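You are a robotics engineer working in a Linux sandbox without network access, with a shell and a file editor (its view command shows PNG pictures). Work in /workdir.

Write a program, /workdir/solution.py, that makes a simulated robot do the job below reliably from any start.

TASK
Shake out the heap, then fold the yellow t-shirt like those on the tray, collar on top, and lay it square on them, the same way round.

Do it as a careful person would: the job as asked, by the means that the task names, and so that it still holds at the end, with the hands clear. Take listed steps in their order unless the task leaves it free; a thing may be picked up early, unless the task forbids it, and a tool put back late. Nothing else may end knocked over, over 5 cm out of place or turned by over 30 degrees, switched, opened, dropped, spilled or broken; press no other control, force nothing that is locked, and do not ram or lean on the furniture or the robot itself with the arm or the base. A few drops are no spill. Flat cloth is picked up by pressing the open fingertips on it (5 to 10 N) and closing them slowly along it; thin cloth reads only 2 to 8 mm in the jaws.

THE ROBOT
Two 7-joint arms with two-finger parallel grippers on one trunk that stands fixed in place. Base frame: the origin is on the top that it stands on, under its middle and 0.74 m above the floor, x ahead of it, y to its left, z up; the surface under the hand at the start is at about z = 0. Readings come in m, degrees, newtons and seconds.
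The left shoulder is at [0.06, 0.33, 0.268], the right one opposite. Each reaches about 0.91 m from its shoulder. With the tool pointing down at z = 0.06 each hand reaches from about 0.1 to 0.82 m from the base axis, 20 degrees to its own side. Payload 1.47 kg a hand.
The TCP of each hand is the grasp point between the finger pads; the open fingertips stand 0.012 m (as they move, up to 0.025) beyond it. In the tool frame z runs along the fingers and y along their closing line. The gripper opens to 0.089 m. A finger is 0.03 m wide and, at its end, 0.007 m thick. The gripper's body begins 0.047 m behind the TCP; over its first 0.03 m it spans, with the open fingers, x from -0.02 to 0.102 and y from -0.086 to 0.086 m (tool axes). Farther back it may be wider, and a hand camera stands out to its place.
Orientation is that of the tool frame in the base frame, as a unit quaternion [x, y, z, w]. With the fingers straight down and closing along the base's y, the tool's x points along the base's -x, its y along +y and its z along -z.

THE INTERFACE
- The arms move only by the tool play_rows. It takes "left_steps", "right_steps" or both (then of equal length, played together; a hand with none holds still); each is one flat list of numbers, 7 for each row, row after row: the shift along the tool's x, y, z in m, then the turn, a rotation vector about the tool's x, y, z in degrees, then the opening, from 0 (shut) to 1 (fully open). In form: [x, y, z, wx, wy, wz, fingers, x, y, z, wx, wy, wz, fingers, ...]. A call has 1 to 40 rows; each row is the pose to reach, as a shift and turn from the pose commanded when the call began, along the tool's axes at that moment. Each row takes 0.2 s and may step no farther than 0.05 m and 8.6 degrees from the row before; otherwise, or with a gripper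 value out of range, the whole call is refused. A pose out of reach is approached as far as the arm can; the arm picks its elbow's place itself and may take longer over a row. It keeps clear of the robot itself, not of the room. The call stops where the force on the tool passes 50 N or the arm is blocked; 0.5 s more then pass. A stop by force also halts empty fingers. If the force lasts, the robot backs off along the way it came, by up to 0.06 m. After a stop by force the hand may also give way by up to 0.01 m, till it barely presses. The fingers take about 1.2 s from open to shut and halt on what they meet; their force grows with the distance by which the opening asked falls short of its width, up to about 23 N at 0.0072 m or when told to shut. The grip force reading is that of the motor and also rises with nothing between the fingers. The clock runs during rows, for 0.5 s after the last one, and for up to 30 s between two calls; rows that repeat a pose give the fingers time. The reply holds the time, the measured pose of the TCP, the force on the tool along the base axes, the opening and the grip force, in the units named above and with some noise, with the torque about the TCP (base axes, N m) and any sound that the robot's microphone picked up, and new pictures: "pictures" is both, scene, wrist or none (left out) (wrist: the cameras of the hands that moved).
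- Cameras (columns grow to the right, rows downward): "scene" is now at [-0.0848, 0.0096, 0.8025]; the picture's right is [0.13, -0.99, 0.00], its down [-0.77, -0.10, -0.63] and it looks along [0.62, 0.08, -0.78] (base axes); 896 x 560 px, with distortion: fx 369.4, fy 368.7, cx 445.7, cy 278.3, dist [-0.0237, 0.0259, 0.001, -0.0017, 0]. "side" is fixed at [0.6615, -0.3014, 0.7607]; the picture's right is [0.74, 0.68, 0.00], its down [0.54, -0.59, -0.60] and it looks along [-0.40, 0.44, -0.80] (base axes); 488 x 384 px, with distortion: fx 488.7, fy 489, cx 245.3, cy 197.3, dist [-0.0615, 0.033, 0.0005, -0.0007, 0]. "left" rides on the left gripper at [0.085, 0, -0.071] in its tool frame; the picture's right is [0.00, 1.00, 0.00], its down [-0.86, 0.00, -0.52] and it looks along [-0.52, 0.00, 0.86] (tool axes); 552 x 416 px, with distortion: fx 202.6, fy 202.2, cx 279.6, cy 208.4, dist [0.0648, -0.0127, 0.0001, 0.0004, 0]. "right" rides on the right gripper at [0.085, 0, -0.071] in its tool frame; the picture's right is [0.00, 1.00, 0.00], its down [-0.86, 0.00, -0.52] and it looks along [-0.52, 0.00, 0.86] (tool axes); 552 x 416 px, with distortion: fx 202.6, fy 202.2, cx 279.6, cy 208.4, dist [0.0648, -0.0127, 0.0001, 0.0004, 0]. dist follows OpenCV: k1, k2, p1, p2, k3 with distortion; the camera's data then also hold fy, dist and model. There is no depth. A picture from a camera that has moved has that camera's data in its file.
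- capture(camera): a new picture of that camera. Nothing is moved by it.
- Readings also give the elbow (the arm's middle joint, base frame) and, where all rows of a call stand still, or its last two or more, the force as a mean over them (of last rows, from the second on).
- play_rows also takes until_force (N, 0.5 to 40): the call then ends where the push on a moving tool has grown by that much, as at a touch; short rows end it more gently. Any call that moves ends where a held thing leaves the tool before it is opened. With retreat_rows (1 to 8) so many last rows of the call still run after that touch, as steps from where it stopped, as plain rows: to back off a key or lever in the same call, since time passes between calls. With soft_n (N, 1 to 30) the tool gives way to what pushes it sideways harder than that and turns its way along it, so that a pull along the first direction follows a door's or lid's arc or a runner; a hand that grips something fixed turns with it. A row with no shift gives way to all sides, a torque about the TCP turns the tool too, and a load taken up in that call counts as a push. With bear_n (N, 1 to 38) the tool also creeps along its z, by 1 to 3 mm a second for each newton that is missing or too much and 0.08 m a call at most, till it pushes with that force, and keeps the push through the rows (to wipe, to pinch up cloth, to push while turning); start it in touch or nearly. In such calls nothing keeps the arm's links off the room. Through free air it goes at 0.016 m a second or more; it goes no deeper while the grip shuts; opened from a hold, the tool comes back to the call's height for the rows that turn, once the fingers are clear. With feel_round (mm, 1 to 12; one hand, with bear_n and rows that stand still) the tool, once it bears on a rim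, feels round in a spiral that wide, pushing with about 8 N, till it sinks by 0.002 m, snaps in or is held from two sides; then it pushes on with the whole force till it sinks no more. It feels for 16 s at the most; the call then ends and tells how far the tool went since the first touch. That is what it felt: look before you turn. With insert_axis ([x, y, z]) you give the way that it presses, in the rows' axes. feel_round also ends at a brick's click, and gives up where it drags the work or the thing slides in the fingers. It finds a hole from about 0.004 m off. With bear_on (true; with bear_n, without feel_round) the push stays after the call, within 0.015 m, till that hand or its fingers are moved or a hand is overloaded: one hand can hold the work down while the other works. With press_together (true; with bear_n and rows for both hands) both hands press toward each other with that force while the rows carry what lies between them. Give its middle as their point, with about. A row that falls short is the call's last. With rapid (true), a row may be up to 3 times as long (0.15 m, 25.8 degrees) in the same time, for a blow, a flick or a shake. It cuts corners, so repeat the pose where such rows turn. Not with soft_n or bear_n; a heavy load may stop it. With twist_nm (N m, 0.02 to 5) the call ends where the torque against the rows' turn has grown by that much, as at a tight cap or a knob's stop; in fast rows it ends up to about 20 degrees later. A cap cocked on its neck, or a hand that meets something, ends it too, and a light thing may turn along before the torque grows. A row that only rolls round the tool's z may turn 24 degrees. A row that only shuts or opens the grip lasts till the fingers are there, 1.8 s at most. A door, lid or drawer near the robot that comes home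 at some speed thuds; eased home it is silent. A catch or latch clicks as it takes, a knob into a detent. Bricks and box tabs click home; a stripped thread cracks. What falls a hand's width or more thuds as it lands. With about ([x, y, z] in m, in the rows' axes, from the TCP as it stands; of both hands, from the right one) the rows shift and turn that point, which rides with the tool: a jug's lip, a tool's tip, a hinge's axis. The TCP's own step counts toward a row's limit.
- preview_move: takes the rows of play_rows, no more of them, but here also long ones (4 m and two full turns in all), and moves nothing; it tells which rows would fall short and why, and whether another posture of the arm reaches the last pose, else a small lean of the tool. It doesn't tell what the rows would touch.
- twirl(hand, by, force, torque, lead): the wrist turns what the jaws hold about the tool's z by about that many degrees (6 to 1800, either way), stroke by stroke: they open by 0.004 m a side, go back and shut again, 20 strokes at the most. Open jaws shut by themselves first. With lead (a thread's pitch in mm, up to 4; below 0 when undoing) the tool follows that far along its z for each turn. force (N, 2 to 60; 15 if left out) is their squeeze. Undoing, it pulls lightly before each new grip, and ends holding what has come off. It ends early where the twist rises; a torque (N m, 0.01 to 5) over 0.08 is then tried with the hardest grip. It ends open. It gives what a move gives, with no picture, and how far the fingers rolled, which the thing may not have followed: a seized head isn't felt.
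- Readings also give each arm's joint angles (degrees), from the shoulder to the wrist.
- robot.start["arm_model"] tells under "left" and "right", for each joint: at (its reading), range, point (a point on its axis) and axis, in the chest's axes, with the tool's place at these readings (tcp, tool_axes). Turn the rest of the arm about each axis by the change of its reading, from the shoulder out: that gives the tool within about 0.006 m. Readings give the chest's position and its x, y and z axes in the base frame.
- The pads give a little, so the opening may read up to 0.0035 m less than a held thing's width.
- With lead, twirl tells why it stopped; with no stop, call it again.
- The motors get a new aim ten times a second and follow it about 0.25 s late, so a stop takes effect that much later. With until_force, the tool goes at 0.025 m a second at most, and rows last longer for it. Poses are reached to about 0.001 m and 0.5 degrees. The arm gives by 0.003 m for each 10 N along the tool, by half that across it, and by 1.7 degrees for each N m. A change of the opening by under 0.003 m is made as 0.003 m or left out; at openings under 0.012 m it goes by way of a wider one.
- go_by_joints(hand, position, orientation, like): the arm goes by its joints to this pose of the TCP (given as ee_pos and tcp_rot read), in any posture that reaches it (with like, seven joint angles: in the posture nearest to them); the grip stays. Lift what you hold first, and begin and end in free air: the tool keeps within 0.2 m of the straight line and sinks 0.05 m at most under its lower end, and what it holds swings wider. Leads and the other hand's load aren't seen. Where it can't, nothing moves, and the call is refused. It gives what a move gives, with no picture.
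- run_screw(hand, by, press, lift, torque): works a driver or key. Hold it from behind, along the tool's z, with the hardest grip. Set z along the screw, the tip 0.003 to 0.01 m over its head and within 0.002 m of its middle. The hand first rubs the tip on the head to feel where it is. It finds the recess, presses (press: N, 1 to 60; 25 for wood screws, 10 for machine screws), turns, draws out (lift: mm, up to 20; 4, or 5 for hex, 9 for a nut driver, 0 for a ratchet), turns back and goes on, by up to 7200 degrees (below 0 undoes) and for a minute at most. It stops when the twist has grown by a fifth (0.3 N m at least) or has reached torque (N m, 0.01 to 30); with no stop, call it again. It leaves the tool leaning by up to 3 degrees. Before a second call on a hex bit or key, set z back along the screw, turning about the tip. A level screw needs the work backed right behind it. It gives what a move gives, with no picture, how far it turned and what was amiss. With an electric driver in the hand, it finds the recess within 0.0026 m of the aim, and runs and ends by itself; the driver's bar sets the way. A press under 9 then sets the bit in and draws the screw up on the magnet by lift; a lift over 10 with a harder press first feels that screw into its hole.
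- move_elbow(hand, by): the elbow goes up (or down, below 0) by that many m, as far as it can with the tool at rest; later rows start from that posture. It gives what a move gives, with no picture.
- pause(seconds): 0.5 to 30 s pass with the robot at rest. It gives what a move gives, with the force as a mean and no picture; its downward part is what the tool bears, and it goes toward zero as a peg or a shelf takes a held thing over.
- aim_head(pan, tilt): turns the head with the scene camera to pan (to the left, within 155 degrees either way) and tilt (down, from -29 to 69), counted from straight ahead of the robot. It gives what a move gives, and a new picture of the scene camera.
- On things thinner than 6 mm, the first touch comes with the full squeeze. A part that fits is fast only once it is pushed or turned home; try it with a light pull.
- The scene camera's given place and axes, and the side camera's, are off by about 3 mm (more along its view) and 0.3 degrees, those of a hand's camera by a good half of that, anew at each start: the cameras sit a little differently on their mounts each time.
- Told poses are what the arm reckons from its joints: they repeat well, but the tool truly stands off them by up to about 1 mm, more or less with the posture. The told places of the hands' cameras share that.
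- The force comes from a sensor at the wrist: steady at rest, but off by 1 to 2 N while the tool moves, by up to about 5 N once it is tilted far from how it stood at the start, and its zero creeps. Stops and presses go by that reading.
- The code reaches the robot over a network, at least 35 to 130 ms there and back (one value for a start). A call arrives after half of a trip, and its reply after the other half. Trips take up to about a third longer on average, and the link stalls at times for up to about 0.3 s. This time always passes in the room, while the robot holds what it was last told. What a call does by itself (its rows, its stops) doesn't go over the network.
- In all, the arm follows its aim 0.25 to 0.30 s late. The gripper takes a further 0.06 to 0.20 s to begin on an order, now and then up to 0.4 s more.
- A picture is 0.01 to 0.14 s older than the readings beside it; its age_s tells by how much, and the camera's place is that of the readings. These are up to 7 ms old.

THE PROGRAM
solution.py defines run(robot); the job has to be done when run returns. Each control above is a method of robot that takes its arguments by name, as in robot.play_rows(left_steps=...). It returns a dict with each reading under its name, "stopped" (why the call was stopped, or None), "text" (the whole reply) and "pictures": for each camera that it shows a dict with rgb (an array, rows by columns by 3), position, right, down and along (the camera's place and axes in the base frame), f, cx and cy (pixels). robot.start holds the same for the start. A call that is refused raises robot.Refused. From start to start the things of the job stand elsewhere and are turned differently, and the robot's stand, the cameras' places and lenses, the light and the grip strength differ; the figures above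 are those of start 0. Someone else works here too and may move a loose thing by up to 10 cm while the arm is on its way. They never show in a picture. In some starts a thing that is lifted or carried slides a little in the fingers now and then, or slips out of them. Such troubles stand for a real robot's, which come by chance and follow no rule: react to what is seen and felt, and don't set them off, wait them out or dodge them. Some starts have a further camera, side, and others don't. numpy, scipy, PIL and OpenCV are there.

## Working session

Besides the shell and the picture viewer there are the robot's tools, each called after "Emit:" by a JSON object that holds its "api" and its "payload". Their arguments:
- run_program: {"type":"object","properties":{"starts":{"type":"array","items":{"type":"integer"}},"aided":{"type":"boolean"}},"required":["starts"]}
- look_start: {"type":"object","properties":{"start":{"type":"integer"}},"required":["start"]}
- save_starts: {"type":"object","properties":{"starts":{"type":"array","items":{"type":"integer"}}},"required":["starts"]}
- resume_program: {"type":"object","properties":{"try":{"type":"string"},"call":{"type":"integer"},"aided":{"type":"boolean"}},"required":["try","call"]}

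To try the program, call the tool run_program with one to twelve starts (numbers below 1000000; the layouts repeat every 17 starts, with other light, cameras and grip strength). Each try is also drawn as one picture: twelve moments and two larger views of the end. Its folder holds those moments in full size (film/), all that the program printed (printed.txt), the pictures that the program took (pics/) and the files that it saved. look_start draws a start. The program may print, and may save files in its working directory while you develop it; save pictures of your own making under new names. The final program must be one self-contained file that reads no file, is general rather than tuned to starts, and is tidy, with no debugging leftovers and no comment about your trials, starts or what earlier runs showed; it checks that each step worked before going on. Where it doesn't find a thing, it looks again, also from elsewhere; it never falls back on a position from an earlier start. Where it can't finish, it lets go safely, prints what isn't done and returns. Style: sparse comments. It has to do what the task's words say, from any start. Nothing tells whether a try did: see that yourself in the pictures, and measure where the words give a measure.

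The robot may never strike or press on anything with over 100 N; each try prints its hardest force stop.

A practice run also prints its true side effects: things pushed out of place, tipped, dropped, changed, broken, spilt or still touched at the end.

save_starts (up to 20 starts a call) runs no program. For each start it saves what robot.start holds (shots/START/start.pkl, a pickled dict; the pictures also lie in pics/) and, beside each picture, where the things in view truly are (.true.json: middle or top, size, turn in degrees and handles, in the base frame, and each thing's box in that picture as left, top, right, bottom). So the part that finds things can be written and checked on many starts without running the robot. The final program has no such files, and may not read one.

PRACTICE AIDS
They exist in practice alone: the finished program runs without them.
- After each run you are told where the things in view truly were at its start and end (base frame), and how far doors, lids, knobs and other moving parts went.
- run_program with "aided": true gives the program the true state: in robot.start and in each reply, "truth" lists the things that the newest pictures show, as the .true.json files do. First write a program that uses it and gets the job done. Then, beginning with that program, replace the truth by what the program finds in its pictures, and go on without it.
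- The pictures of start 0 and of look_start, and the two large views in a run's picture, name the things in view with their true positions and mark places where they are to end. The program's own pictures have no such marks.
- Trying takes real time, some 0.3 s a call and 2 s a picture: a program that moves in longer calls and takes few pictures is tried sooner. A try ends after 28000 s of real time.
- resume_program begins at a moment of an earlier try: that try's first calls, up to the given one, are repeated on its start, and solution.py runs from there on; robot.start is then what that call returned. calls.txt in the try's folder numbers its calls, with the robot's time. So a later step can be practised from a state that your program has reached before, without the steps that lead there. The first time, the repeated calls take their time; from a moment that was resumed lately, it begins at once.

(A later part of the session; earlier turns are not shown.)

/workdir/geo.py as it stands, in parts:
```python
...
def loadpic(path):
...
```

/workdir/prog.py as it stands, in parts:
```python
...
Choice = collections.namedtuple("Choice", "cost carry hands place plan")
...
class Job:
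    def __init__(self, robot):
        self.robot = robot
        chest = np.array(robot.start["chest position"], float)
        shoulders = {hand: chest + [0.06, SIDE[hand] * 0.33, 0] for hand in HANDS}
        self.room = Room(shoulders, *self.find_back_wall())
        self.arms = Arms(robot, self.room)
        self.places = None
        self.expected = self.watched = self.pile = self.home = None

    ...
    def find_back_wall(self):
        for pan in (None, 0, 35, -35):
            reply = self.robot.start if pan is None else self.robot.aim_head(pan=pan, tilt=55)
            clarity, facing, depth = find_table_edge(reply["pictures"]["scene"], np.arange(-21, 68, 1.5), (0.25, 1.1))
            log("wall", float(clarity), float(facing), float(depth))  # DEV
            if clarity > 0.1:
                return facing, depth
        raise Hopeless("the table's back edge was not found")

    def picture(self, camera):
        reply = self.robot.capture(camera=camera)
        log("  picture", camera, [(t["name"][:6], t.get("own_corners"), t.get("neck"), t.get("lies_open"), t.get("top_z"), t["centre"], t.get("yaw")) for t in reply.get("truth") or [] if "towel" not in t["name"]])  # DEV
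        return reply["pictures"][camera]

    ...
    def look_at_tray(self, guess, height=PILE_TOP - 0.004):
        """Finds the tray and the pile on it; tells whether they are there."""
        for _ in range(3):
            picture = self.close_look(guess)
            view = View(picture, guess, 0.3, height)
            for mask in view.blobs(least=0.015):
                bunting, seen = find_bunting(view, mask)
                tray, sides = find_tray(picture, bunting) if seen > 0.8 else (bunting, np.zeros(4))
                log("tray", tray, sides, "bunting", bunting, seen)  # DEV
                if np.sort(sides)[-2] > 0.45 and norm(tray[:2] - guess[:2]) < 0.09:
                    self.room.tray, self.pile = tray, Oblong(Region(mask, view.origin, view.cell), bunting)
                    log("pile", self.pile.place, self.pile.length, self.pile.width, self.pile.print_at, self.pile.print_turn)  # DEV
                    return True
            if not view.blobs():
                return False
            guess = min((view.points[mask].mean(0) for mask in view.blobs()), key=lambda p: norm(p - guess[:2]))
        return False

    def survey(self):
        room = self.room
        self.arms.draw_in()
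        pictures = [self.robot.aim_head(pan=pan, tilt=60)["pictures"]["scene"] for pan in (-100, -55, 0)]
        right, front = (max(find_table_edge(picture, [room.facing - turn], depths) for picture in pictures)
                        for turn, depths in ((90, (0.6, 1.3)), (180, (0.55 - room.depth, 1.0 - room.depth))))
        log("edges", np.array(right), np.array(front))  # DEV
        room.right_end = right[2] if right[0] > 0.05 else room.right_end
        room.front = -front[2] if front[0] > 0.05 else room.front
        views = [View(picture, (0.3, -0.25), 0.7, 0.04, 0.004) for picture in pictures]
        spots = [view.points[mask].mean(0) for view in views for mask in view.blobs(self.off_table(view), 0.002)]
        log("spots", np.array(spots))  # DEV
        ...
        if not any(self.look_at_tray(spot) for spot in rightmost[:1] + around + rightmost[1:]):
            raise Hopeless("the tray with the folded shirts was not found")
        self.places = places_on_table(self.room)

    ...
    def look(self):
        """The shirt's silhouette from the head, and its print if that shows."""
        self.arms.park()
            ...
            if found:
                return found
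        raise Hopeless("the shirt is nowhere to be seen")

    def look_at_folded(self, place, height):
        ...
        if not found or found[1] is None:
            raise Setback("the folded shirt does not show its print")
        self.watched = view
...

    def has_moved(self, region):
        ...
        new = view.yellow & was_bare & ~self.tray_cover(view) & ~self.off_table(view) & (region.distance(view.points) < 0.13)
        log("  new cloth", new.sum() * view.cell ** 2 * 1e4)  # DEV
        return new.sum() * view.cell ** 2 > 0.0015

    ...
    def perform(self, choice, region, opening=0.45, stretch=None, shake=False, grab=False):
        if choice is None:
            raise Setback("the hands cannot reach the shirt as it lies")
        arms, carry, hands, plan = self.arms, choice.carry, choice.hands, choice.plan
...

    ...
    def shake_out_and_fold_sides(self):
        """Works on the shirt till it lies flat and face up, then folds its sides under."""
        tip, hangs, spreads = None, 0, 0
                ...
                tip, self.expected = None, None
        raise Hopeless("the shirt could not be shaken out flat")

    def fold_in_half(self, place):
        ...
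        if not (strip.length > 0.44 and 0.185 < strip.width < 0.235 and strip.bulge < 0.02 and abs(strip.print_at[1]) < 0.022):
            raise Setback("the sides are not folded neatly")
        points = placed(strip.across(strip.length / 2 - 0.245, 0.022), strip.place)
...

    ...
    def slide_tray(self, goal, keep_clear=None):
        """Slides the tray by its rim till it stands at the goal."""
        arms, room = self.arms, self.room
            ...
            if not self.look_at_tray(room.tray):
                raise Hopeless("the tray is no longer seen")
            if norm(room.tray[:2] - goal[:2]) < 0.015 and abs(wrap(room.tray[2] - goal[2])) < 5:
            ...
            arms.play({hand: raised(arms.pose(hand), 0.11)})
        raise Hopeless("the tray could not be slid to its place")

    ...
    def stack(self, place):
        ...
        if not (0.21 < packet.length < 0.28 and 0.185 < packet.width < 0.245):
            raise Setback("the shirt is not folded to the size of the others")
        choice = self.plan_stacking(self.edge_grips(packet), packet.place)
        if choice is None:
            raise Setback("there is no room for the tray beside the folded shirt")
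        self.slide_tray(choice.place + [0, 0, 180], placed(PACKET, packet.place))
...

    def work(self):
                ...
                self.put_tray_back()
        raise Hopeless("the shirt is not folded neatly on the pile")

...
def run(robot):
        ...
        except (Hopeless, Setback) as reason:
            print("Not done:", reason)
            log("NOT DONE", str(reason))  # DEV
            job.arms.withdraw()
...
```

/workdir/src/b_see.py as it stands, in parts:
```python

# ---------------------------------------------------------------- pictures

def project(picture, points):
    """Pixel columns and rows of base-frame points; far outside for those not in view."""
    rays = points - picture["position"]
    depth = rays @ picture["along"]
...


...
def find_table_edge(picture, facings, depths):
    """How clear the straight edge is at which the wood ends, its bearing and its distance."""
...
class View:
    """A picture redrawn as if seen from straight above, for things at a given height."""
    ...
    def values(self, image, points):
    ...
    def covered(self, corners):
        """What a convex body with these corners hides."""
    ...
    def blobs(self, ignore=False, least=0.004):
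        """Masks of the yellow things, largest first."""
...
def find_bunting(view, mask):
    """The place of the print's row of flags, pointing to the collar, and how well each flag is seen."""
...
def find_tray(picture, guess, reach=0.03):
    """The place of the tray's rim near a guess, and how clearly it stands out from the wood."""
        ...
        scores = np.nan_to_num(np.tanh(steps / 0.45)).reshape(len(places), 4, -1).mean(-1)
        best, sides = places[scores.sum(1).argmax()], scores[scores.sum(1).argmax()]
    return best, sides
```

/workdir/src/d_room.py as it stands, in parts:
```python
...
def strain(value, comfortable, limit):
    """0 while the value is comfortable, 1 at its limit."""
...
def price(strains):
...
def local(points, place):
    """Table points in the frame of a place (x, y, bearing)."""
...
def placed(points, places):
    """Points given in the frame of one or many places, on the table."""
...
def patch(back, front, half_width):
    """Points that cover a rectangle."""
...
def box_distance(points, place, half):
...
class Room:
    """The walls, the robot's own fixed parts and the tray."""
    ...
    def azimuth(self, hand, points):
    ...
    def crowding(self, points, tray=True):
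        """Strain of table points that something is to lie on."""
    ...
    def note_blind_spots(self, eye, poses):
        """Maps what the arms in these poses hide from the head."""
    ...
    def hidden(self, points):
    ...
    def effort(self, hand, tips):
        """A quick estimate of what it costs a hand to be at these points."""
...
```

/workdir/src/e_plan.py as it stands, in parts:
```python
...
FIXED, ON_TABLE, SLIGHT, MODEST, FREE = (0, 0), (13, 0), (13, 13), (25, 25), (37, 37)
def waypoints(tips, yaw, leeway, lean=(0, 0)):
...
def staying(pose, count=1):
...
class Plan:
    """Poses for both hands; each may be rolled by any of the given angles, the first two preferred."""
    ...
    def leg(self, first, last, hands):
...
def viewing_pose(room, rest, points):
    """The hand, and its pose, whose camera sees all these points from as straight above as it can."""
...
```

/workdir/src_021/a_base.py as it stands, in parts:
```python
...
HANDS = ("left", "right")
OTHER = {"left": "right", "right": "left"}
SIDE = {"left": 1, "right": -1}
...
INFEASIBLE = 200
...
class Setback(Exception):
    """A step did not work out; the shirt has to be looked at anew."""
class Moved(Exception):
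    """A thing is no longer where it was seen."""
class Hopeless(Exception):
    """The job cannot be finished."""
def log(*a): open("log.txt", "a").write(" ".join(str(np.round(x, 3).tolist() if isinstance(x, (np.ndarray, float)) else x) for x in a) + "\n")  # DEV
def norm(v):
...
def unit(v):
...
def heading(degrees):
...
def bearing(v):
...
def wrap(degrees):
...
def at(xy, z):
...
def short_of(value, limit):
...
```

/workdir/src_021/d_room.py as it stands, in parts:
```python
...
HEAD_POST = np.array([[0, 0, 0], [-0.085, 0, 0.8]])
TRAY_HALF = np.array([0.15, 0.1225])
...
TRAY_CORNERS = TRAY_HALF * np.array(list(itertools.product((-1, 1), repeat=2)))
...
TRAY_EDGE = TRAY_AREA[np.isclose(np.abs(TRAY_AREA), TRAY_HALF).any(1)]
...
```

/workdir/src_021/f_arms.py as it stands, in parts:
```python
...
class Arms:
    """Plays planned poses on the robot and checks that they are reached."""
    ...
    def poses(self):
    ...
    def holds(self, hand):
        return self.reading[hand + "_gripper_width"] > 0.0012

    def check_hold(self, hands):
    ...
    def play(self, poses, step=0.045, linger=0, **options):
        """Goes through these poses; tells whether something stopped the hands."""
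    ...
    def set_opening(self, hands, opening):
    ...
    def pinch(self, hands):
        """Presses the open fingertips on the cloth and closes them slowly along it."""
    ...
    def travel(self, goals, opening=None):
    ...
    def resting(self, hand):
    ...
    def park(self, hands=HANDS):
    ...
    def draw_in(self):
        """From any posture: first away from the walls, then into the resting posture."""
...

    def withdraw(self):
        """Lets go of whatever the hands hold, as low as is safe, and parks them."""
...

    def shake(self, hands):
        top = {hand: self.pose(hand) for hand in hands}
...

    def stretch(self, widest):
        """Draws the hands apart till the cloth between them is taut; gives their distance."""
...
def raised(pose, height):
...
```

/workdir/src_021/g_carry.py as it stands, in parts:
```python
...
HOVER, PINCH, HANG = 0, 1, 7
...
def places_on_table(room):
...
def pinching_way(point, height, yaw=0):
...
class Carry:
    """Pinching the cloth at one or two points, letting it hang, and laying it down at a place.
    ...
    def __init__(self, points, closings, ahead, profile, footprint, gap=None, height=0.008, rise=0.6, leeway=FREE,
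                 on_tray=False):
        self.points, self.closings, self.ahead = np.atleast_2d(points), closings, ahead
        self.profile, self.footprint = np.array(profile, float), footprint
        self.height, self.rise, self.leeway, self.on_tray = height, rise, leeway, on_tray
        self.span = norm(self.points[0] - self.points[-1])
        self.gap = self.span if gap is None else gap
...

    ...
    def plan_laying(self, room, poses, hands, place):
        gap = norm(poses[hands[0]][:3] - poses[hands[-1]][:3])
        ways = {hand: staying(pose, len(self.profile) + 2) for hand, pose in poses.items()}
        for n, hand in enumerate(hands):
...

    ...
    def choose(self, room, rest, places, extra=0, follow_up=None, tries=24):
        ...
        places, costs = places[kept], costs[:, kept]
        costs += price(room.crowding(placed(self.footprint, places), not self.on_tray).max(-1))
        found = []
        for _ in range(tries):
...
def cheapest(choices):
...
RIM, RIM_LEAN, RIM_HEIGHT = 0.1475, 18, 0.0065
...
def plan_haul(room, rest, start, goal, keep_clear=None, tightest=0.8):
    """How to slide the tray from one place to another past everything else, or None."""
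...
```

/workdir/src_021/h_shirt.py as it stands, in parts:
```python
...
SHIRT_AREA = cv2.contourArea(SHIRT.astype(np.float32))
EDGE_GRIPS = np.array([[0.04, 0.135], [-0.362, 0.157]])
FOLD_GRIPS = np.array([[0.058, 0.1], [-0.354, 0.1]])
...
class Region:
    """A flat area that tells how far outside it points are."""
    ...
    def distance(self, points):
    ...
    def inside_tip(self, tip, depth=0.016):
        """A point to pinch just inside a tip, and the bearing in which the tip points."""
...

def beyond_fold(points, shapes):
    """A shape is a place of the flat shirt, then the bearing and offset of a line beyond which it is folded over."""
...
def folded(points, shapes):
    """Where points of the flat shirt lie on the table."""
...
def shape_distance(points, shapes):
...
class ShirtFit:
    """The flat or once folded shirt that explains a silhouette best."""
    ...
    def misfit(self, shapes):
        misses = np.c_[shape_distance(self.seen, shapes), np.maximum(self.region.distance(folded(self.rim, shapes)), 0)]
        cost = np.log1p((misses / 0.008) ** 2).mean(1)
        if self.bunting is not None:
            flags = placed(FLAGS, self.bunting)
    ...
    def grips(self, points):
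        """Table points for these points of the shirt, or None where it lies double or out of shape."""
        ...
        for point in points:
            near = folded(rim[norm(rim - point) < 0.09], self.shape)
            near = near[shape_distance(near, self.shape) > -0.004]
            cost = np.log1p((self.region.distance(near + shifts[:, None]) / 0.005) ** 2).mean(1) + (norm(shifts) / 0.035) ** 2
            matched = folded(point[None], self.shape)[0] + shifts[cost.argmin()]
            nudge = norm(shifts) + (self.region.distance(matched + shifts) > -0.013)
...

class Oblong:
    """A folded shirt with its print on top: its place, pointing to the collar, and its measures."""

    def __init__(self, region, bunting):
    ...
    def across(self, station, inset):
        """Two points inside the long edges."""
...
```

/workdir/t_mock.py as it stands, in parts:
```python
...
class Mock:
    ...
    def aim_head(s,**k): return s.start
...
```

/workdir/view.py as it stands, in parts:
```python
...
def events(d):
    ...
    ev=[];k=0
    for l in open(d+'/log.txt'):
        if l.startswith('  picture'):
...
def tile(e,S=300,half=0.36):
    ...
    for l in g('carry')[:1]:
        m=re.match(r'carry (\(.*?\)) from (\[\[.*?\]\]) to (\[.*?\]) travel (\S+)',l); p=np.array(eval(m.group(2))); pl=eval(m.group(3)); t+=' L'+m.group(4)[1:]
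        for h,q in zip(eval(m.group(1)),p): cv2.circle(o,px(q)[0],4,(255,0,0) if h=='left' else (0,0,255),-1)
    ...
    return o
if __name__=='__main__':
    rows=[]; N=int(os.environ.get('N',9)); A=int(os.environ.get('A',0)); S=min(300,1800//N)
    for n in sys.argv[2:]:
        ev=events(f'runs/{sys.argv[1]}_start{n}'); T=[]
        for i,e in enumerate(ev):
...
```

View /workdir/pics/t.png

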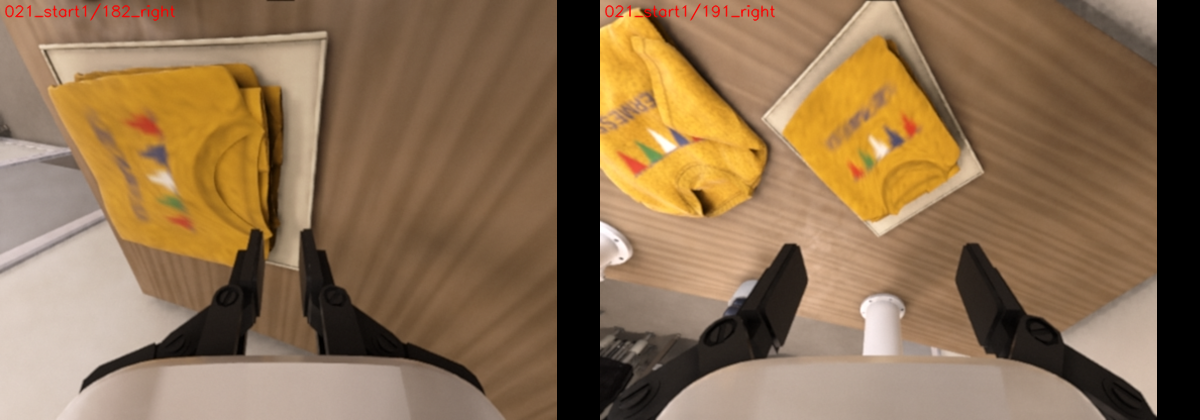

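```bash
cd /workdir && python3 - <<'EOF'
def sub(f,a,b,n=1):
    s=open(f).read(); assert s.count(a)>=1,(f,a); open(f,'w').write(s.replace(a,b) if n==0 else s.replace(a,b,n))
sub('src/b_see.py','''        best, sides = places[scores.sum(1).argmax()], scores[scores.sum(1).argmax()]
''','''        k = (scores.sum(1) - 4 * norm(places[:, :2] - best[:2])).argmax()
        best, sides = places[k], scores[k]
''')
# shirt
sub('src/h_shirt.py','''        misses = np.c_[shape_distance(self.seen, shapes), np.maximum(self.region.distance(folded(self.rim, shapes)), 0)]
        cost = np.log1p((misses / 0.008) ** 2).mean(1)
''','''        misses = np.c_[shape_distance(self.seen, shapes), np.maximum(self.region.distance(folded(self.rim, shapes)), 0)]
        cost = (np.log1p((misses / 0.008) ** 2) * np.r_[np.ones(len(self.seen)), firmness(self.rim)]).mean(1)
''')
sub('src/h_shirt.py','''def beyond_fold(''','''def firmness(points):
    """Sleeves flop about, so they count for less than the body."""
    return np.where(np.abs(points[:, 1]) > 0.176, 0.35, 1)


def beyond_fold(''')
sub('src/h_shirt.py','''            near = folded(rim[norm(rim - point) < 0.09], self.shape)
            near = near[shape_distance(near, self.shape) > -0.004]
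            cost = np.log1p((self.region.distance(near + shifts[:, None]) / 0.005) ** 2).mean(1) + (norm(shifts) / 0.035) ** 2
''','''            near = rim[(norm(rim - point) < 0.09) & (shape_distance(folded(rim, self.shape), self.shape) > -0.004)]
            misses = self.region.distance(folded(near, self.shape) + shifts[:, None])
            cost = (np.log1p((misses / 0.005) ** 2) * firmness(near)).mean(1) + (norm(shifts) / 0.035) ** 2
''')
sub('src/h_shirt.py','''

class Oblong:''','''
    def fold_grips(self, side):
        """Points on one fold line of the flat shirt: beside the collar, going by the print, and at the hem."""
        shoulder, hem = FOLD_GRIPS * [1, side]
        found = self.grips(hem[None])
        if found is None:
            return None
        points = np.vstack([placed([shoulder], self.bunting), found[0]])
        astray = np.abs(local(points[1], self.bunting) - hem)
        margin = -self.region.distance(points[:1])[0]
        log("fold grips", side, points, "hem error", float(found[1]), "astray", astray, "margin", float(margin))  # DEV
        return points if found[1] < 1.1 and astray[0] < 0.025 and astray[1] < 0.05 and 0.008 < margin < 0.04 else None

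    def side_nearest(self, point):
        return np.sign(local(point, self.shape)[1])


class Oblong:''')
# carry
sub('src/g_carry.py','''                 on_tray=False):''','''                 on_tray=False, pace=0.045):''')
sub('src/g_carry.py','''        self.height, self.rise, self.leeway, self.on_tray = height, rise, leeway, on_tray
''','''        self.height, self.rise, self.leeway, self.on_tray, self.pace = height, rise, leeway, on_tray, pace
''')
sub('src/g_carry.py','''        gap = norm(poses[hands[0]][:3] - poses[hands[-1]][:3])
''','''        gap = min(norm(poses[hands[0]][:3] - poses[hands[-1]][:3]), self.gap + 0.01)
''')
sub('src/g_carry.py','''        costs += price(room.crowding(placed(self.footprint, places), not self.on_tray).max(-1))
''','''        covered = placed(self.footprint, places)
        costs += price(room.crowding(covered, not self.on_tray).max(-1)) + 8 * room.hidden(covered).mean(-1)
''')
s=open('src/f_arms.py').read()
a=s.index('    def withdraw(self):'); b=s.index('    def shake(self')
s=s[:a]+'''    def set_down(self, hand):
        """Lays what one hand holds on a free part of the table."""
        spots = places_on_table(self.room)[::24]
        tight = self.room.crowding(placed(patch(-0.15, 0.15, 0.15), spots)).mean(-1)
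        spot = spots[(4 * tight + sum(self.room.effort(h, at(spots, 0.1)) for h in HANDS)).argmin()]
        pose = np.r_[spot[:2], 0.4, self.room.azimuth(hand, spot), 0, 0]
        plan = Plan(self.room, {hand: waypoints([pose[:3], at(spot, 0.08)], pose[3], FREE),
                                OTHER[hand]: staying(self.pose(OTHER[hand]), 2)})
        self.travel({hand: plan.pose(hand, 0)})
        self.play(plan.leg(0, 1, [hand]))

    def withdraw(self):
        """Sets down whatever the hands hold and parks them."""
        carrier = next((hand for hand in HANDS if self.opening[hand] == 0 and self.holds(hand)), None)
        try:
            if carrier:
                self.set_opening([OTHER[carrier]], 0.6)
                self.park([OTHER[carrier]])
                self.set_down(carrier)
        except Setback:
            pass
        try:
            self.set_opening(HANDS, 0.6)
            self.park()
        except Setback:
            self.draw_in()

'''+s[b:]
open('src/f_arms.py','w').write(s)
EOF
cat > src/i_job.py <<'EOF'


# ---------------------------------------------------------------- the job

ROUNDS = 10
PILE_TOP = 0.049
WORK_SPOT = np.array([0.35, 0.0])
STRIP_PROFILE = [(-0.055, 0.39), (-0.06, 0.33), (-0.135, 0.262), (-0.215, 0.197), (-0.15, 0.165), (-0.08, 0.075),
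                 (-0.03, 0.032), (0, 0.015)]
PACKET_PROFILE = np.array([(-0.144, 0.275), (-0.144, 0.237), (-0.084, 0.208), (0.006, 0.13), (0.076, 0.052), (0.105, 0.016)])
PACKET_HALF, STRIP_HALF = np.array([0.125, 0.11]), np.array([0.245, 0.11])


def trailing(length, top):
    return [(-length, top), (-0.7 * length, 0.72 * min(top, 1.05 * length)), (0, 0.014)]


def outline(half, place):
    return placed(patch(-half[0], *half), place)


class Job:
    def __init__(self, robot):
        self.robot = robot
        chest = np.array(robot.start["chest position"], float)
        shoulders = {hand: chest + [0.06, SIDE[hand] * 0.33, 0] for hand in HANDS}
        self.room = Room(shoulders, *self.find_back_wall())
        self.arms = Arms(robot, self.room)
        self.places = self.expected = self.watched = self.pile = self.home = None

    # Looking

    def find_back_wall(self):
        for pan in (None, 0, 35, -35):
            reply = self.robot.start if pan is None else self.robot.aim_head(pan=pan, tilt=55)
            clarity, facing, depth = find_table_edge(reply["pictures"]["scene"], np.arange(-21, 68, 1.5), (0.25, 1.1))
            log("wall", float(clarity), float(facing), float(depth))  # DEV
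            if clarity > 0.1:
                return facing, depth
        raise Hopeless("the table's back edge was not found")

    def picture(self, camera):
        reply = self.robot.capture(camera=camera)
        log("  picture", camera, [(t["name"][:6], t.get("own_corners"), t.get("neck"), t.get("lies_open"), t.get("top_z"), t["centre"], t.get("yaw")) for t in reply.get("truth") or [] if "towel" not in t["name"]])  # DEV
        return reply["pictures"][camera]

    def close_look(self, points):
        hand, pose = viewing_pose(self.room, self.arms.rest, points)
        self.arms.park([OTHER[hand]])
        self.arms.travel({hand: pose}, opening=1.0)
        return self.picture(hand)

    def look_at_tray(self, guess, height=PILE_TOP - 0.004):
        """Finds the tray and the pile on it; tells whether they are there."""
        for attempt in range(3):
            corners = placed(TRAY_CORNERS * (1 + 0.2 * attempt), np.r_[guess, self.room.facing][:3])
            picture = self.close_look(at(corners, 0.02))
            view = View(picture, guess, 0.3, height)
            for mask in view.blobs(least=0.015):
                bunting, flags = find_bunting(view, mask)
                if flags.mean() < 0.8 or norm(bunting[:2] - guess[:2]) > 0.1:
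                    continue
                tray, sides = find_tray(picture, bunting)
                log("tray", tray, sides, "bunting", bunting, flags)  # DEV
                if min(sides[:2].max(), sides[2:].max()) > 0.4:
                    self.room.tray, self.pile = tray, Oblong(Region(mask, view.origin, view.cell), bunting)
                    log("pile", self.pile.place, self.pile.length, self.pile.width, self.pile.print_at, self.pile.print_turn)  # DEV
                    return True
            if not view.blobs():
                return False
            guess = min((view.points[mask].mean(0) for mask in view.blobs()), key=lambda p: norm(p - guess[:2]))
        return False

    def find_tray_again(self):
        if not self.look_at_tray(self.room.tray):
            raise Hopeless("the tray is no longer seen")

    def survey(self):
        room = self.room
        self.arms.draw_in()
        pictures = [self.robot.aim_head(pan=pan, tilt=60)["pictures"]["scene"] for pan in (-100, -55, 0)]
        right, front = (max(find_table_edge(picture, [room.facing - turn], depths) for picture in pictures)
                        for turn, depths in ((90, (0.6, 1.3)), (180, (0.55 - room.depth, 1.0 - room.depth))))
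        log("edges", np.array(right), np.array(front))  # DEV
        room.right_end = right[2] if right[0] > 0.05 else room.right_end
        room.front = -front[2] if front[0] > 0.05 else room.front
        room.note_blind_spots(np.array(pictures[-1]["position"]), self.arms.rest)
        self.places = places_on_table(room)
        views = [View(picture, (0.3, -0.25), 0.7, 0.04, 0.004) for picture in pictures]
        spots = [view.points[mask].mean(0) for view in views for mask in view.blobs(self.off_table(view), 0.002)]
        log("spots", np.array(spots))  # DEV
        around = [room.shoulders["right"][:2] + 0.28 * heading(azimuth) for azimuth in (-70, -120, -20)]
        rightmost = sorted(spots, key=lambda spot: spot[1])
        if not any(self.look_at_tray(spot) for spot in rightmost[:1] + around + rightmost[1:]):
            raise Hopeless("the tray with the folded shirts was not found")

    def off_table(self, view):
        return view.points @ self.room.normal > self.room.depth + 0.1

    def tray_cover(self, view):
        return view.covered(np.vstack([at(placed(TRAY_CORNERS, self.room.tray), 0),
                                       at(placed(TRAY_CORNERS * [0.9, 1], self.room.tray), PILE_TOP + 0.004)]))

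    def cloth_in(self, view):
        """The shirt's silhouette, the place of its print and how well each flag of that is seen."""
        masks = view.blobs(self.off_table(view) | self.tray_cover(view))
        if self.expected is None:
            masks = sorted(masks, key=lambda mask: norm(view.points[mask].mean(0) - self.room.tray[:2]) < 0.2)
        else:
            masks = sorted(masks, key=lambda mask: norm(view.points[mask] - self.expected).min() > 0.1)
        if not masks:
            return None
        region = Region(masks[0], view.origin, view.cell)
        bunting, flags = find_bunting(view, masks[0])
        log("cloth", region.centre, "area", region.area / SHIRT_AREA, "bunting", bunting, flags)  # DEV
        self.expected, self.watched = region.centre, view
        return region, bunting, flags

    def look(self):
        """The shirt's silhouette from the head, and its print if that shows."""
        self.arms.park()
        for pan in (None, -40, 35, 0):
            picture = self.picture("scene") if pan is None else self.robot.aim_head(pan=pan, tilt=60)["pictures"]["scene"]
            found = self.cloth_in(View(picture, (0.35, -0.15), 0.65, 0.004, 0.0025))
            if found:
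                region, bunting, flags = found
                return region, bunting if flags.mean() > 0.55 else None
        raise Hopeless("the shirt is nowhere to be seen")

    def look_at_folded(self, place, half, height):
        for margin in (0.02, 0.08):
            view = View(self.close_look(at(outline(half + margin, place), height)), place, 0.4, height)
            found = self.cloth_in(view)
            if found is None:
                break
            region, bunting, flags = found
            if norm(region.centre - place[:2]) < 0.04 or margin > 0.02:
                if flags.min() < 0.6:
                    break
                shirt = Oblong(region, bunting)
                log("oblong", shirt.place, "size", shirt.length, shirt.width, "bulge", shirt.bulge, "filled", shirt.filled, "print", shirt.print_at, shirt.print_turn)  # DEV
                return shirt
            place = np.r_[region.centre, place[2]]
        raise Setback("the folded shirt does not show its print")

    def has_moved(self, region):
        """Whether cloth now shows where there was bare wood beside the shirt."""
        view = View(self.picture("scene"), region.centre, 0.42, 0.012, 0.004)
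        was_bare = self.watched.values(ndimage.binary_erosion(self.watched.wood, iterations=3), view.points) > 0.5
        beside = np.abs(region.distance(view.points) - 0.08) < 0.055
        new = view.yellow & was_bare & beside & ~self.tray_cover(view) & ~self.off_table(view)
        log("  new cloth", new.sum() * view.cell ** 2 * 1e4)  # DEV
        return new.sum() * view.cell ** 2 > 0.0012

    # Choosing a hold

    def choose(self, options):
        """The best of these carries, each given with a penalty, extra costs of places and a follow-up cost."""
        best = None
        for penalty, carry, extra, follow_up in sorted(options, key=lambda option: option[0]):
            if best is None or penalty + 1 < best.cost:
                choice = carry.choose(self.room, self.arms.rest, self.places, extra, follow_up)
                best = cheapest([best, choice and choice._replace(cost=choice.cost + penalty)])
        return best

    def pair_effort(self, points):
        return pair_effort(self.room, placed(points, self.places))

    def pinch_cost(self, points, closing):
        """The cost of pinching these two points of what is laid down, as a function of its place."""
        def cost(place):
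            return min(Plan(self.room, {hand: pinching_way(point, 0.008, place[2] + closing + 90)
                                        for hand, point in zip(hands, placed(points, place))},
                            {hand: [0, 180] for hand in HANDS}).cost for hands in (HANDS, HANDS[::-1]))
        return cost

    def hang_by_middle(self, region, height):
        point = region.points[region.distance(region.points[::20]).argmin() * 20]
        point = point - 0.4 * height * unit(point - HEAD_POST[1, :2])
        return self.choose([(0, Carry(point, [[0, 45, 90, 135]], 0, trailing(0.5, 0.5), patch(-0.5, 0, 0.09), height=height),
                             self.pair_effort([[-0.46, 0], [-0.02, 0]]), None)])

    def hang_by_tip(self, region, tip):
        """One hand lets the shirt hang and lays it out long, its lowest tip trailing."""
        point, outward = region.inside_tip(tip)
        return self.choose((8 * (0.6 - length), Carry(point, [[outward, outward + 90]], 0, trailing(length, 0.56), patch(-length, 0, 0.09)),
                            self.pair_effort([[0.04 - length, 0], [-0.02, 0]]), None) for length in (0.6, 0.54))

    def hang_by_ends(self, region, bearings_tried):
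        """Both hands take the two farthest tips; the shirt falls open along the line between them."""
        points, outward = zip(*map(region.inside_tip, region.ends()))
        next_hold = sum(self.pair_effort([[-0.29, 0], [-0.02, end]]) for end in (0.25, -0.25)) / 2
        next_hold += sum(0.7 * (np.abs(wrap(self.places[:, 2] - tried)) < 40) for tried in bearings_tried)
        return self.choose(
            (15 * (0.36 - length), Carry(points, [[a, a + 90] for a in outward], bearing(points[0] - points[1]) + side,
                                         [(-length, 0.4)] + trailing(length, 0.31), patch(-0.33, 0.01, 0.27), gap=0.54),
             next_hold, self.pinch_cost([[0, 0.26], [0, -0.26]], 45))
            for side, length in itertools.product((90, -90), (0.36, 0.3, 0.24)))

    def hang_by_side(self, fit, overlaid, sure_of_face):
        """Both hands take a shoulder and the hem corner below it, to lay the shirt flat, turned over or not."""
        options = []
        for side, over in itertools.product((1, -1), (False, True)):
            found = fit.grips(EDGE_GRIPS * [1, side])
            if found is None or (side == overlaid and not over):
                continue
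            points, error = found
            outward = bearing(points[0] - points[1]) + 90 * side
            wrong_face = (over == (fit.bunting is not None)) * (4 if sure_of_face else 1.5)
            next_hold = np.array([[0, 0.205], [0, -0.205]]) - [0.26 if over else 0.04, 0]
            options += [(error + wrong_face + 22 * (0.39 - length),
                         Carry(points, [outward + np.array([0, 35, -35])] * 2, outward + 180 * over,
                               [(-length, 0.43)] + trailing(length, 0.37), patch(-max(length, 0.32), 0.02, 0.25), gap=0.425),
                         self.pair_effort(next_hold), self.pinch_cost(next_hold, 0)) for length in (0.39, 0.35, 0.31, 0.27, 0.23)]
        return self.choose(options)

    def hang_by_fold_line(self, fit, overlaid):
        """Both hands take the shirt on a fold line, to lay it down with both sides folded under."""
        options, middle = [], [[-0.165, 0], [0.005, 0]]
        for side in {1, -1} - {overlaid}:
            points = fit.fold_grips(side)
            if points is not None:
                outward = bearing(points[0] - points[1]) + 90 * side
                carry = Carry(points, [[outward]] * 2, outward, STRIP_PROFILE, patch(-0.2, 0.035, 0.255), gap=0.425, leeway=MODEST)
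                options.append((0, carry, self.pair_effort(middle), self.pinch_cost(middle, 90)))
        return self.choose(options)

    def next_hold(self, region, bunting, history):
        """What to do next with a shirt that looks like this, and how."""
        last, previous = history[-1] if history else (None, None)
        spreads = sum(1 for _ in itertools.takewhile(lambda step: step[0] == "side", reversed(history)))
        fit = ShirtFit(region, bunting) if region.area > 0.42 * SHIRT_AREA else None
        ends = region.ends()
        log("fit", fit and fit.shape, fit and fit.error, "length", norm(ends[0] - ends[1]))  # DEV
        known = fit and fit.error < 0.72 and last != "tip"
        if known:
            turned_over = spreads and previous.carry.flips(region)
            overlaid = fit.side_nearest(previous.place) if turned_over else None
            if spreads and bunting is not None:
                yield "fold", self.hang_by_fold_line(fit, overlaid)
            if spreads < 4:
                yield "side", self.hang_by_side(fit, overlaid, spreads and region.area > 0.75 * SHIRT_AREA)
        repeated = [step[0] for step in history[-2:]] == ["ends"] * 2
        if norm(ends[0] - ends[1]) > 0.47 and (last == "tip" or known) and not repeated:
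            yield "ends", self.hang_by_ends(region, [choice.place[2] for kind, choice in history if kind == "ends"])
        if last is None and norm(ends[0] - ends[1]) < 0.27:
            yield "heap", self.hang_by_middle(region, 0.055)
        trail = placed([previous.carry.profile[0] * [1, 0]], previous.place)[0] if last in ("heap", "tip") else WORK_SPOT
        for tip in sorted(ends, key=lambda end: norm(end - trail)):
            yield "tip", self.hang_by_tip(region, tip)
        yield "middle", self.hang_by_middle(region, 0.02)

    # Handling

    def perform(self, choice, region, widest=None, shake=False):
        if choice is None:
            raise Setback("the hands cannot reach the shirt as it lies")
        arms, carry, hands, plan = self.arms, choice.carry, choice.hands, choice.plan
        heaped = carry.height > 0.05 and not carry.on_tray
        log("carry", hands, "from", carry.points, "to", choice.place, "travel", carry.profile[0, 0], "cost", choice.cost, plan.cost)  # DEV
        arms.travel({**{hand: arms.rest[hand] for hand in HANDS if not arms.resting(hand)},
                     **{hand: plan.pose(hand, HOVER) for hand in hands}}, 1.0 if heaped else 0.42)
        if region and self.has_moved(region):
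            raise Moved()
        arms.play(plan.leg(HOVER, PINCH, hands))
        if heaped:
            arms.set_opening(hands, 0.0)
        else:
            arms.pinch(hands)
        arms.check_hold(hands)
        arms.play(plan.leg(PINCH, HANG, hands), step=carry.pace)
        arms.check_hold(hands)
        if widest:
            arms.stretch(widest)
        if shake:
            arms.shake(hands)
        arms.check_hold(hands)
        self.picture("scene")  # DEV
        laying, down = carry.plan_laying(self.room, arms.poses(), hands, choice.place), len(carry.profile)
        arms.play(laying.leg(0, down, hands), step=0.03)
        arms.check_hold(hands)
        arms.set_opening(hands, 0.35)
        arms.play(laying.leg(down, down + 1, hands))
        self.expected = placed(carry.footprint, choice.place).mean(0)

    def slide_tray(self, goal, keep_clear=None):
        """Slides the tray by its rim till it stands at the goal."""
        arms, room = self.arms, self.room
        for _ in range(6):
            if norm(room.tray[:2] - goal[:2]) < 0.015 and abs(wrap(room.tray[2] - goal[2])) < 5:
                return
            haul = next(filter(None, (plan_haul(room, arms.rest, room.tray, goal, keep_clear, tightest)
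                                      for tightest in (0.8, 1.1, 1.4))), None)
            if haul is None:
                break
            hand, plan = haul.hand, haul.plan
            log("haul", hand, haul.end, room.tray, goal, haul.cost)  # DEV
            arms.park([OTHER[hand]])
            arms.travel({hand: plan.pose(hand, 0)}, 0.25)
            self.check_rim(hand, haul.end)
            if abs(local(placed([[haul.end * RIM, 0]], room.tray), haul.path[0])[0, 0] - haul.end * RIM) > 0.008:
                continue
            arms.play(plan.leg(0, 1, [hand]), step=0.03)
            arms.set_opening([hand], 0.0)
            if 0.002 < arms.reading[hand + "_gripper_width"] < 0.012:
                self.home = room.tray if self.home is None else self.home
                try:
                    arms.play(plan.leg(1, len(haul.path), [hand]), step=0.025)
                except Setback:
                    pass
                tip = arms.pose(hand)
                room.tray = min(haul.path, key=lambda place: norm(placed([[haul.end * RIM, 0]], place)[0] - tip[:2]))
            arms.set_opening([hand], 0.25)
            arms.play({hand: raised(arms.pose(hand), 0.11)})
            self.check_rim(hand, haul.end)
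        raise Hopeless("the tray could not be slid to its place")

    def check_rim(self, hand, end):
        """Corrects the tray's place by the camera of the hand that hovers over one of its ends."""
        seen, sides = find_tray(self.picture(hand), self.room.tray)
        log("rim", seen, local(seen, self.room.tray), sides)  # DEV
        if sides[int(end < 0)] > 0.35:
            self.room.tray = seen
        else:
            self.find_tray_again()

    # The steps

    def make_room(self, region):
        """Slides the tray aside if it stands where the shirt is to be spread."""
        room = self.room
        if box_distance(WORK_SPOT, room.tray, TRAY_HALF) > 0.38:
            return
        turns = np.abs(wrap(self.places[:, 2] - room.tray[2]))
        places = self.places[(turns < 70) & (norm(self.places[:, :2] - WORK_SPOT) > 0.5) & (self.places[:, 1] < 0)]
        costs = (price(room.crowding(placed(TRAY_EDGE, places), tray=False).max(-1)) + (wrap(places[:, 2] - room.tray[2]) / 60) ** 2
                 + 12 * short_of(norm(placed(TRAY_EDGE, places) - WORK_SPOT).min(-1), 0.48)
                 + norm(places[:, :2] - room.tray[:2]))
        for place in places[np.argsort(costs)[:30:2]]:
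            if plan_haul(room, self.arms.rest, room.tray, place, region.outline[::8]):
                return self.slide_tray(place, region.outline[::8])

    def shake_out_and_fold_sides(self):
        """Works on the shirt till it lies flat and face up, then folds its sides under."""
        history = []
        for _ in range(ROUNDS):
            region, bunting = self.look()
            kind, choice = next((step for step in self.next_hold(region, bunting, history) if step[1]), (None, None))
            log("step", kind)  # DEV
            try:
                self.perform(choice, region, {"ends": 0.59, "side": 0.48, "fold": 0.46}.get(kind), shake=kind != "fold")
                if kind == "fold":
                    return np.r_[placed([[-0.08, 0]], choice.place)[0], choice.place[2] + 90]
                history.append((kind, choice))
            except Moved:
                log("setback moved")  # DEV
                continue
            except Setback as trouble:
                log("setback", str(trouble))  # DEV
                carried = any(self.arms.opening[hand] == 0 and self.arms.holds(hand) for hand in HANDS)
                self.arms.withdraw()
                if carried:
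                    history.append(("middle", choice))
                    self.expected = None
        raise Hopeless("the shirt could not be shaken out flat")

    def packet_carry(self, points, collar, onto=0, height=0.01):
        """Lifts the shirt by its bottom fold and lays it down from the collar end on."""
        return Carry(points, [[collar]] * 2, collar + 180, PACKET_PROFILE + [0, onto], patch(-0.125, *PACKET_HALF),
                     gap=norm(points[0] - points[1]), rise=0.15, leeway=MODEST, height=height, on_tray=onto > 0, pace=0.03)

    def plan_stacking(self, points, place, half, tries=24):
        """Where the tray has to stand for both hands to lay the shirt from this place on the pile."""
        tray, places = self.room.tray, self.places
        turn = np.abs(wrap(places[:, 2] + 180 - tray[2]))
        places = places[(turn < 150) & (np.abs(wrap(places[:, 2] + 180 - place[2])) < 110)
                        & (box_distance(places, place, half) > 0.13)]
        edges = placed(TRAY_EDGE, places)
        extra = (price(strain(box_distance(edges, place, half).min(-1), 0.05, 0.02)) + norm(places[:, :2] - tray[:2])
                 + price(self.room.crowding(edges, tray=False).max(-1)) + (wrap(places[:, 2] + 180 - tray[2]) / 120) ** 2)

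        def hauling(goal):
            haul = plan_haul(self.room, self.arms.rest, tray, goal + [0, 0, 180], outline(half, place))
            return 10 * haul.cost if haul else INFEASIBLE

        return self.packet_carry(points, place[2], PILE_TOP).choose(self.room, self.arms.rest, places, extra, hauling, tries)

    def check_strip(self, place):
        strip = self.look_at_folded(place, STRIP_HALF, 0.01)
        if not (strip.length > 0.45 and 0.185 < strip.width < 0.23 and strip.bulge < 0.018 and abs(strip.print_at[1]) < 0.02):
            raise Setback("the sides are not folded neatly")
        return strip, placed(strip.across(strip.length / 2 - 0.25, 0.022), strip.place)

    def fold_in_half(self, place):
        strip, points = self.check_strip(place)
        edge = [[0.105, 0.085], [0.105, -0.085]]
        leaves_room = -2 * np.clip(norm(self.places[:, :2] - self.room.tray[:2]), 0, 0.75)

        def stacking(place):
            choice = self.plan_stacking(placed(edge, place), place + [0, 0, 180], PACKET_HALF, 8)
            return 20 * choice.cost if choice else INFEASIBLE

        choice = self.choose([(0, self.packet_carry(points, strip.place[2]), self.pair_effort(edge) + leaves_room, stacking)])
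        self.perform(choice, strip.region)
        return choice.place + [0, 0, 180]

    def check_packet(self, place):
        packet = self.look_at_folded(place, PACKET_HALF, 0.018)
        if not (0.21 < packet.length < 0.28 and 0.185 < packet.width < 0.245):
            raise Setback("the shirt is not folded to the size of the others")
        return packet, placed(packet.across(0.015 - packet.length / 2, 0.022), packet.place)

    def stack(self, shirt, points, half):
        choice = self.plan_stacking(points, shirt.place, half)
        if choice is None:
            raise Setback("there is no room for the tray beside the folded shirt")
        self.slide_tray(choice.place + [0, 0, 180], outline(half, shirt.place))
        self.find_tray_again()
        carry = self.packet_carry(points, shirt.place[2], PILE_TOP)
        self.perform(carry.choose(self.room, self.arms.rest, (self.pile.place + [0, 0, 180])[None]), shirt.region)
        self.look_at_tray(self.room.tray, PILE_TOP + 0.012)

    def work(self):
        self.survey()
        for _ in range(1):
            try:
                self.make_room(self.look()[0])
                self.stack(*self.check_packet(self.fold_in_half(self.shake_out_and_fold_sides())), PACKET_HALF)
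                return
            except (Setback, Moved) as trouble:
                log("setback", repr(trouble))  # DEV
                self.arms.withdraw()
        raise Hopeless("the shirt is not folded neatly on the pile")

    def put_tray_back(self):
        if self.home is not None:
            self.slide_tray(self.home)


def run(robot):
    job = Job(robot)
    for step in (job.work, job.put_tray_back, job.arms.park):
        try:
            step()
        except (Hopeless, Setback) as reason:
            print("Not done:", reason)
            log("NOT DONE", str(reason))  # DEV
            job.arms.withdraw()
    job.picture("scene")  # DEV
EOF
python3 - <<'EOF'
def sub(f,a,b,n=1):
    s=open(f).read(); assert s.count(a)>=1,(f,a); open(f,'w').write(s.replace(a,b) if n==0 else s.replace(a,b,n))
f='/workdir/src/i_job.py'
sub(f,'''            turned_over = spreads and previous.carry.flips(region)
            overlaid = fit.side_nearest(previous.place) if turned_over else None
''','''            overlaid = fit.side_nearest(previous.place) if spreads and previous.carry.leaves_flap else None
''')
sub(f,'''patch(-max(length, 0.32), 0.02, 0.25), gap=0.425),''','''patch(-max(length, 0.32), 0.02, 0.25), gap=0.425,
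                               leaves_flap=over and side != overlaid),''')
f='/workdir/src/g_carry.py'
sub(f,"on_tray=False, pace=0.045):","on_tray=False, pace=0.045, leaves_flap=False):")
sub(f,"        self.span = norm(","        self.leaves_flap = leaves_flap\n        self.span = norm(")
EOF
python3 build.py
```

```text
(no output)
```

```bash
cd /workdir && cat > t_decide.py <<'EOF'
"""t_decide.py RUN start:call:last[:flap] ... : what the logic chooses on a logged look"""
import sys,re,time,pickle,numpy as np,cv2,types
import prog; from prog import *
from view import events,tile
from geo import loadpic
LINES=[]
def lg(*a): LINES.append(" ".join(str(np.round(x,3).tolist() if isinstance(x,(np.ndarray,float)) else x) for x in a)+"\n")
prog.log=lg
def job_for(d,eye):
    L=open(d+'/log.txt').read(); w=re.findall(r'^wall \S+ (\S+) (\S+)',L,re.M)[-1]; e=eval(re.search(r'^edges (\[.*?\]) (\[.*?\])',L,re.M).expand(r'[\1,\2]'))
    j=Job.__new__(Job); sh={h:np.array([0.06,SIDE[h]*0.33,0.268]) for h in HANDS}
    j.room=r=Room(sh,float(w[0]),float(w[1])); r.right_end=e[0][2]; r.front=-e[1][2]; r.tray=np.array(eval(re.search(r'^tray (\[.*?\])',L,re.M).group(1)))
    j.arms=Arms(types.SimpleNamespace(start={}),r); r.note_blind_spots(np.array(eye),j.arms.rest); j.places=places_on_table(r); j.expected=None
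    return j
if __name__=='__main__':
    T=[]
    for a in sys.argv[2:]:
        n,call,last,*flap=a.split(':'); d=f'runs/{sys.argv[1]}_start{n}'; ev=events(d); k=[i for i,e in enumerate(ev) if e['n']==call][0]
        p=loadpic(ev[k]['f']); p={x:np.array(v) if isinstance(v,list) else v for x,v in p.items()}; j=job_for(d,p['position']); del LINES[:]
        region,b,fl=j.cloth_in(View(p,(0.35,-0.15),0.65,0.004,0.0025)); b=b if fl.mean()>0.55 else None
        if box_distance(WORK_SPOT,j.room.tray,TRAY_HALF)<0.38: j.room.tray=np.r_[0.79*j.room.rightward-0.07*j.room.normal,45]
        prev=[l for e in ev[:k] for l in e['l'] if l.startswith('carry')][-1]; pl=np.array(eval(re.search(r'to (\[.*?\])',prev).group(1)))
        c=types.SimpleNamespace(leaves_flap=bool(flap),profile=np.array([[float(prev.split('travel ')[1].split()[0]),0]]))
        t=time.time(); kind,ch=next((s for s in j.next_hold(region,b,[(last,Choice(0,c,None,pl,None))]) if s[1]),(None,None))
        print(a,kind,ch and (round(ch.cost,1),ch.carry.profile[0,0],ch.carry.leaves_flap,ch.place.round(2)),'cpu',round(time.time()-t,1),'flags',fl.round(1),*[l.split('hem')[0][5:13]+l.split('hem')[1].strip() for l in LINES if l.startswith('fold grips')])
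        if ch: lg("carry",ch.hands,"from",ch.carry.points,"to",ch.place,"travel",ch.carry.profile[0,0])
        o=tile({'f':ev[k]['f'],'l':LINES,'n':n+':'+call},300); cv2.putText(o,str(kind),(2,295),0,0.6,(0,0,255),2); T.append(o)
    T+=[T[0]*0]*(-len(T)%6); cv2.imwrite('pics/t.png',np.vstack([np.hstack(T[i:i+6]) for i in range(0,len(T),6)]))
EOF
python3 t_decide.py 021 0:52:ends 0:69:side:f 0:86:side:f 1:53:ends 1:85:side:f 4:57:ends 4:91:side:f 3:55:ends 3:69:side 3:132:side:f 6:86:side:f 5:54:ends 5:113:ends 8:54:ends 8:71:side:f 8:100:ends 10:53:ends 13:50:ends
```

```text
0:52:ends side (np.float64(3.9), np.float64(-0.39), True, array([5.400e-01, 2.000e-02, 4.525e+01])) cpu 3.6 flags [1.1 1.1 1.2 1.1 1.1]
0:69:side:f side (np.float64(1.9), np.float64(-0.39), np.True_, array([5.400e-01, 2.000e-02, 4.525e+01])) cpu 3.0 flags [0.2 0.4 0.2 0.1 0. ]
0:86:side:f fold (np.float64(0.4), np.float64(-0.055), False, array([   0.33,   -0.19, -134.75])) cpu 2.3 flags [0.1 1.1 1.2 1.1 1.1] grips -1error 0.162 astray [0.012, 0.002] margin 0.025
1:53:ends side (np.float64(3.1), np.float64(-0.39), True, array([ 5.600e-01,  1.000e-02, -1.475e+01])) cpu 4.0 flags [1.1 1.1 1.2 1.1 1.1]
1:85:side:f fold (np.float64(0.5), np.float64(-0.055), False, array([2.8000e-01, 1.3000e-01, 1.5025e+02])) cpu 2.5 flags [0.  0.1 1.1 1.1 1.1] grips -1error 0.05 astray [0.007, 0.006] margin 0.025
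4:57:ends side (np.float64(4.0), np.float64(-0.39), True, array([0.53, 0.01, 0.25])) cpu 4.8 flags [1.1 1.1 1.2 1.1 1.1]
4:91:side:f fold (np.float64(0.8), np.float64(-0.055), False, array([ 2.5000e-01, -1.1000e-01, -1.6475e+02])) cpu 2.4 flags [0.  0.8 1.1 1.1 1.1] grips -1error 0.121 astray [0.01, 0.002] margin 0.026
3:55:ends ends (np.float64(1.5), np.float64(-0.36), False, array([ 0.54, -0.04, 30.25])) cpu 3.0 flags [0.  0.5 0.4 0.  0.2]
3:69:side ends (np.float64(6.5), np.float64(-0.3), False, array([ 0.48, -0.1 ,  0.25])) cpu 8.8 flags [0.1 0.1 0.7 0.  0.2]
3:132:side:f side (np.float64(1.9), np.float64(-0.39), np.True_, array([5.500e-01, 3.000e-02, 4.525e+01])) cpu 2.7 flags [0.  0.2 0.4 0.9 1. ]
6:86:side:f fold (np.float64(0.3), np.float64(-0.055), False, array([   0.33,   -0.19, -134.75])) cpu 2.3 flags [0.6 1.1 1.1 1.1 1.1] grips -1error 0.253 astray [0.016, 0.015] margin 0.031
5:54:ends ends (np.float64(3.1), np.float64(-0.36), False, array([4.500e-01, 1.000e-02, 1.525e+01])) cpu 6.6 flags [0.3 0.3 0.4 0.4 0.3]
5:113:ends side (np.float64(4.2), np.float64(-0.39), True, array([0.53, 0.01, 0.25])) cpu 4.8 flags [0.  0.2 0.6 0.  0. ]
8:54:ends side (np.float64(8.6), np.float64(-0.31), True, array([ 0.48, -0.31,  0.5 ])) cpu 11.5 flags [1.1 1.1 1.2 1.1 1.1]
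8:71:side:f side (np.float64(7.8), np.float64(-0.23), np.False_, array([   0.18,   -0.31, -179.5 ])) cpu 19.9 flags [0.  0.3 0.7 0.2 0. ]
8:100:ends tip (np.float64(0.7), np.float64(-0.6), False, array([  0.36,  -0.27, -89.5 ])) cpu 8.4 flags [0.  0.2 0.5 0.1 0. ]
10:53:ends side (np.float64(2.5), np.float64(-0.39), False, array([5.400e-01, 2.000e-02, 4.475e+01])) cpu 2.5 flags [1.1 1.1 1.2 1.1 1. ]
13:50:ends ends (np.float64(1.7), np.float64(-0.36), False, array([ 0.54,  0.07, 45.25])) cpu 3.5 flags [0.  0.3 0.3 0.  0.2]
```

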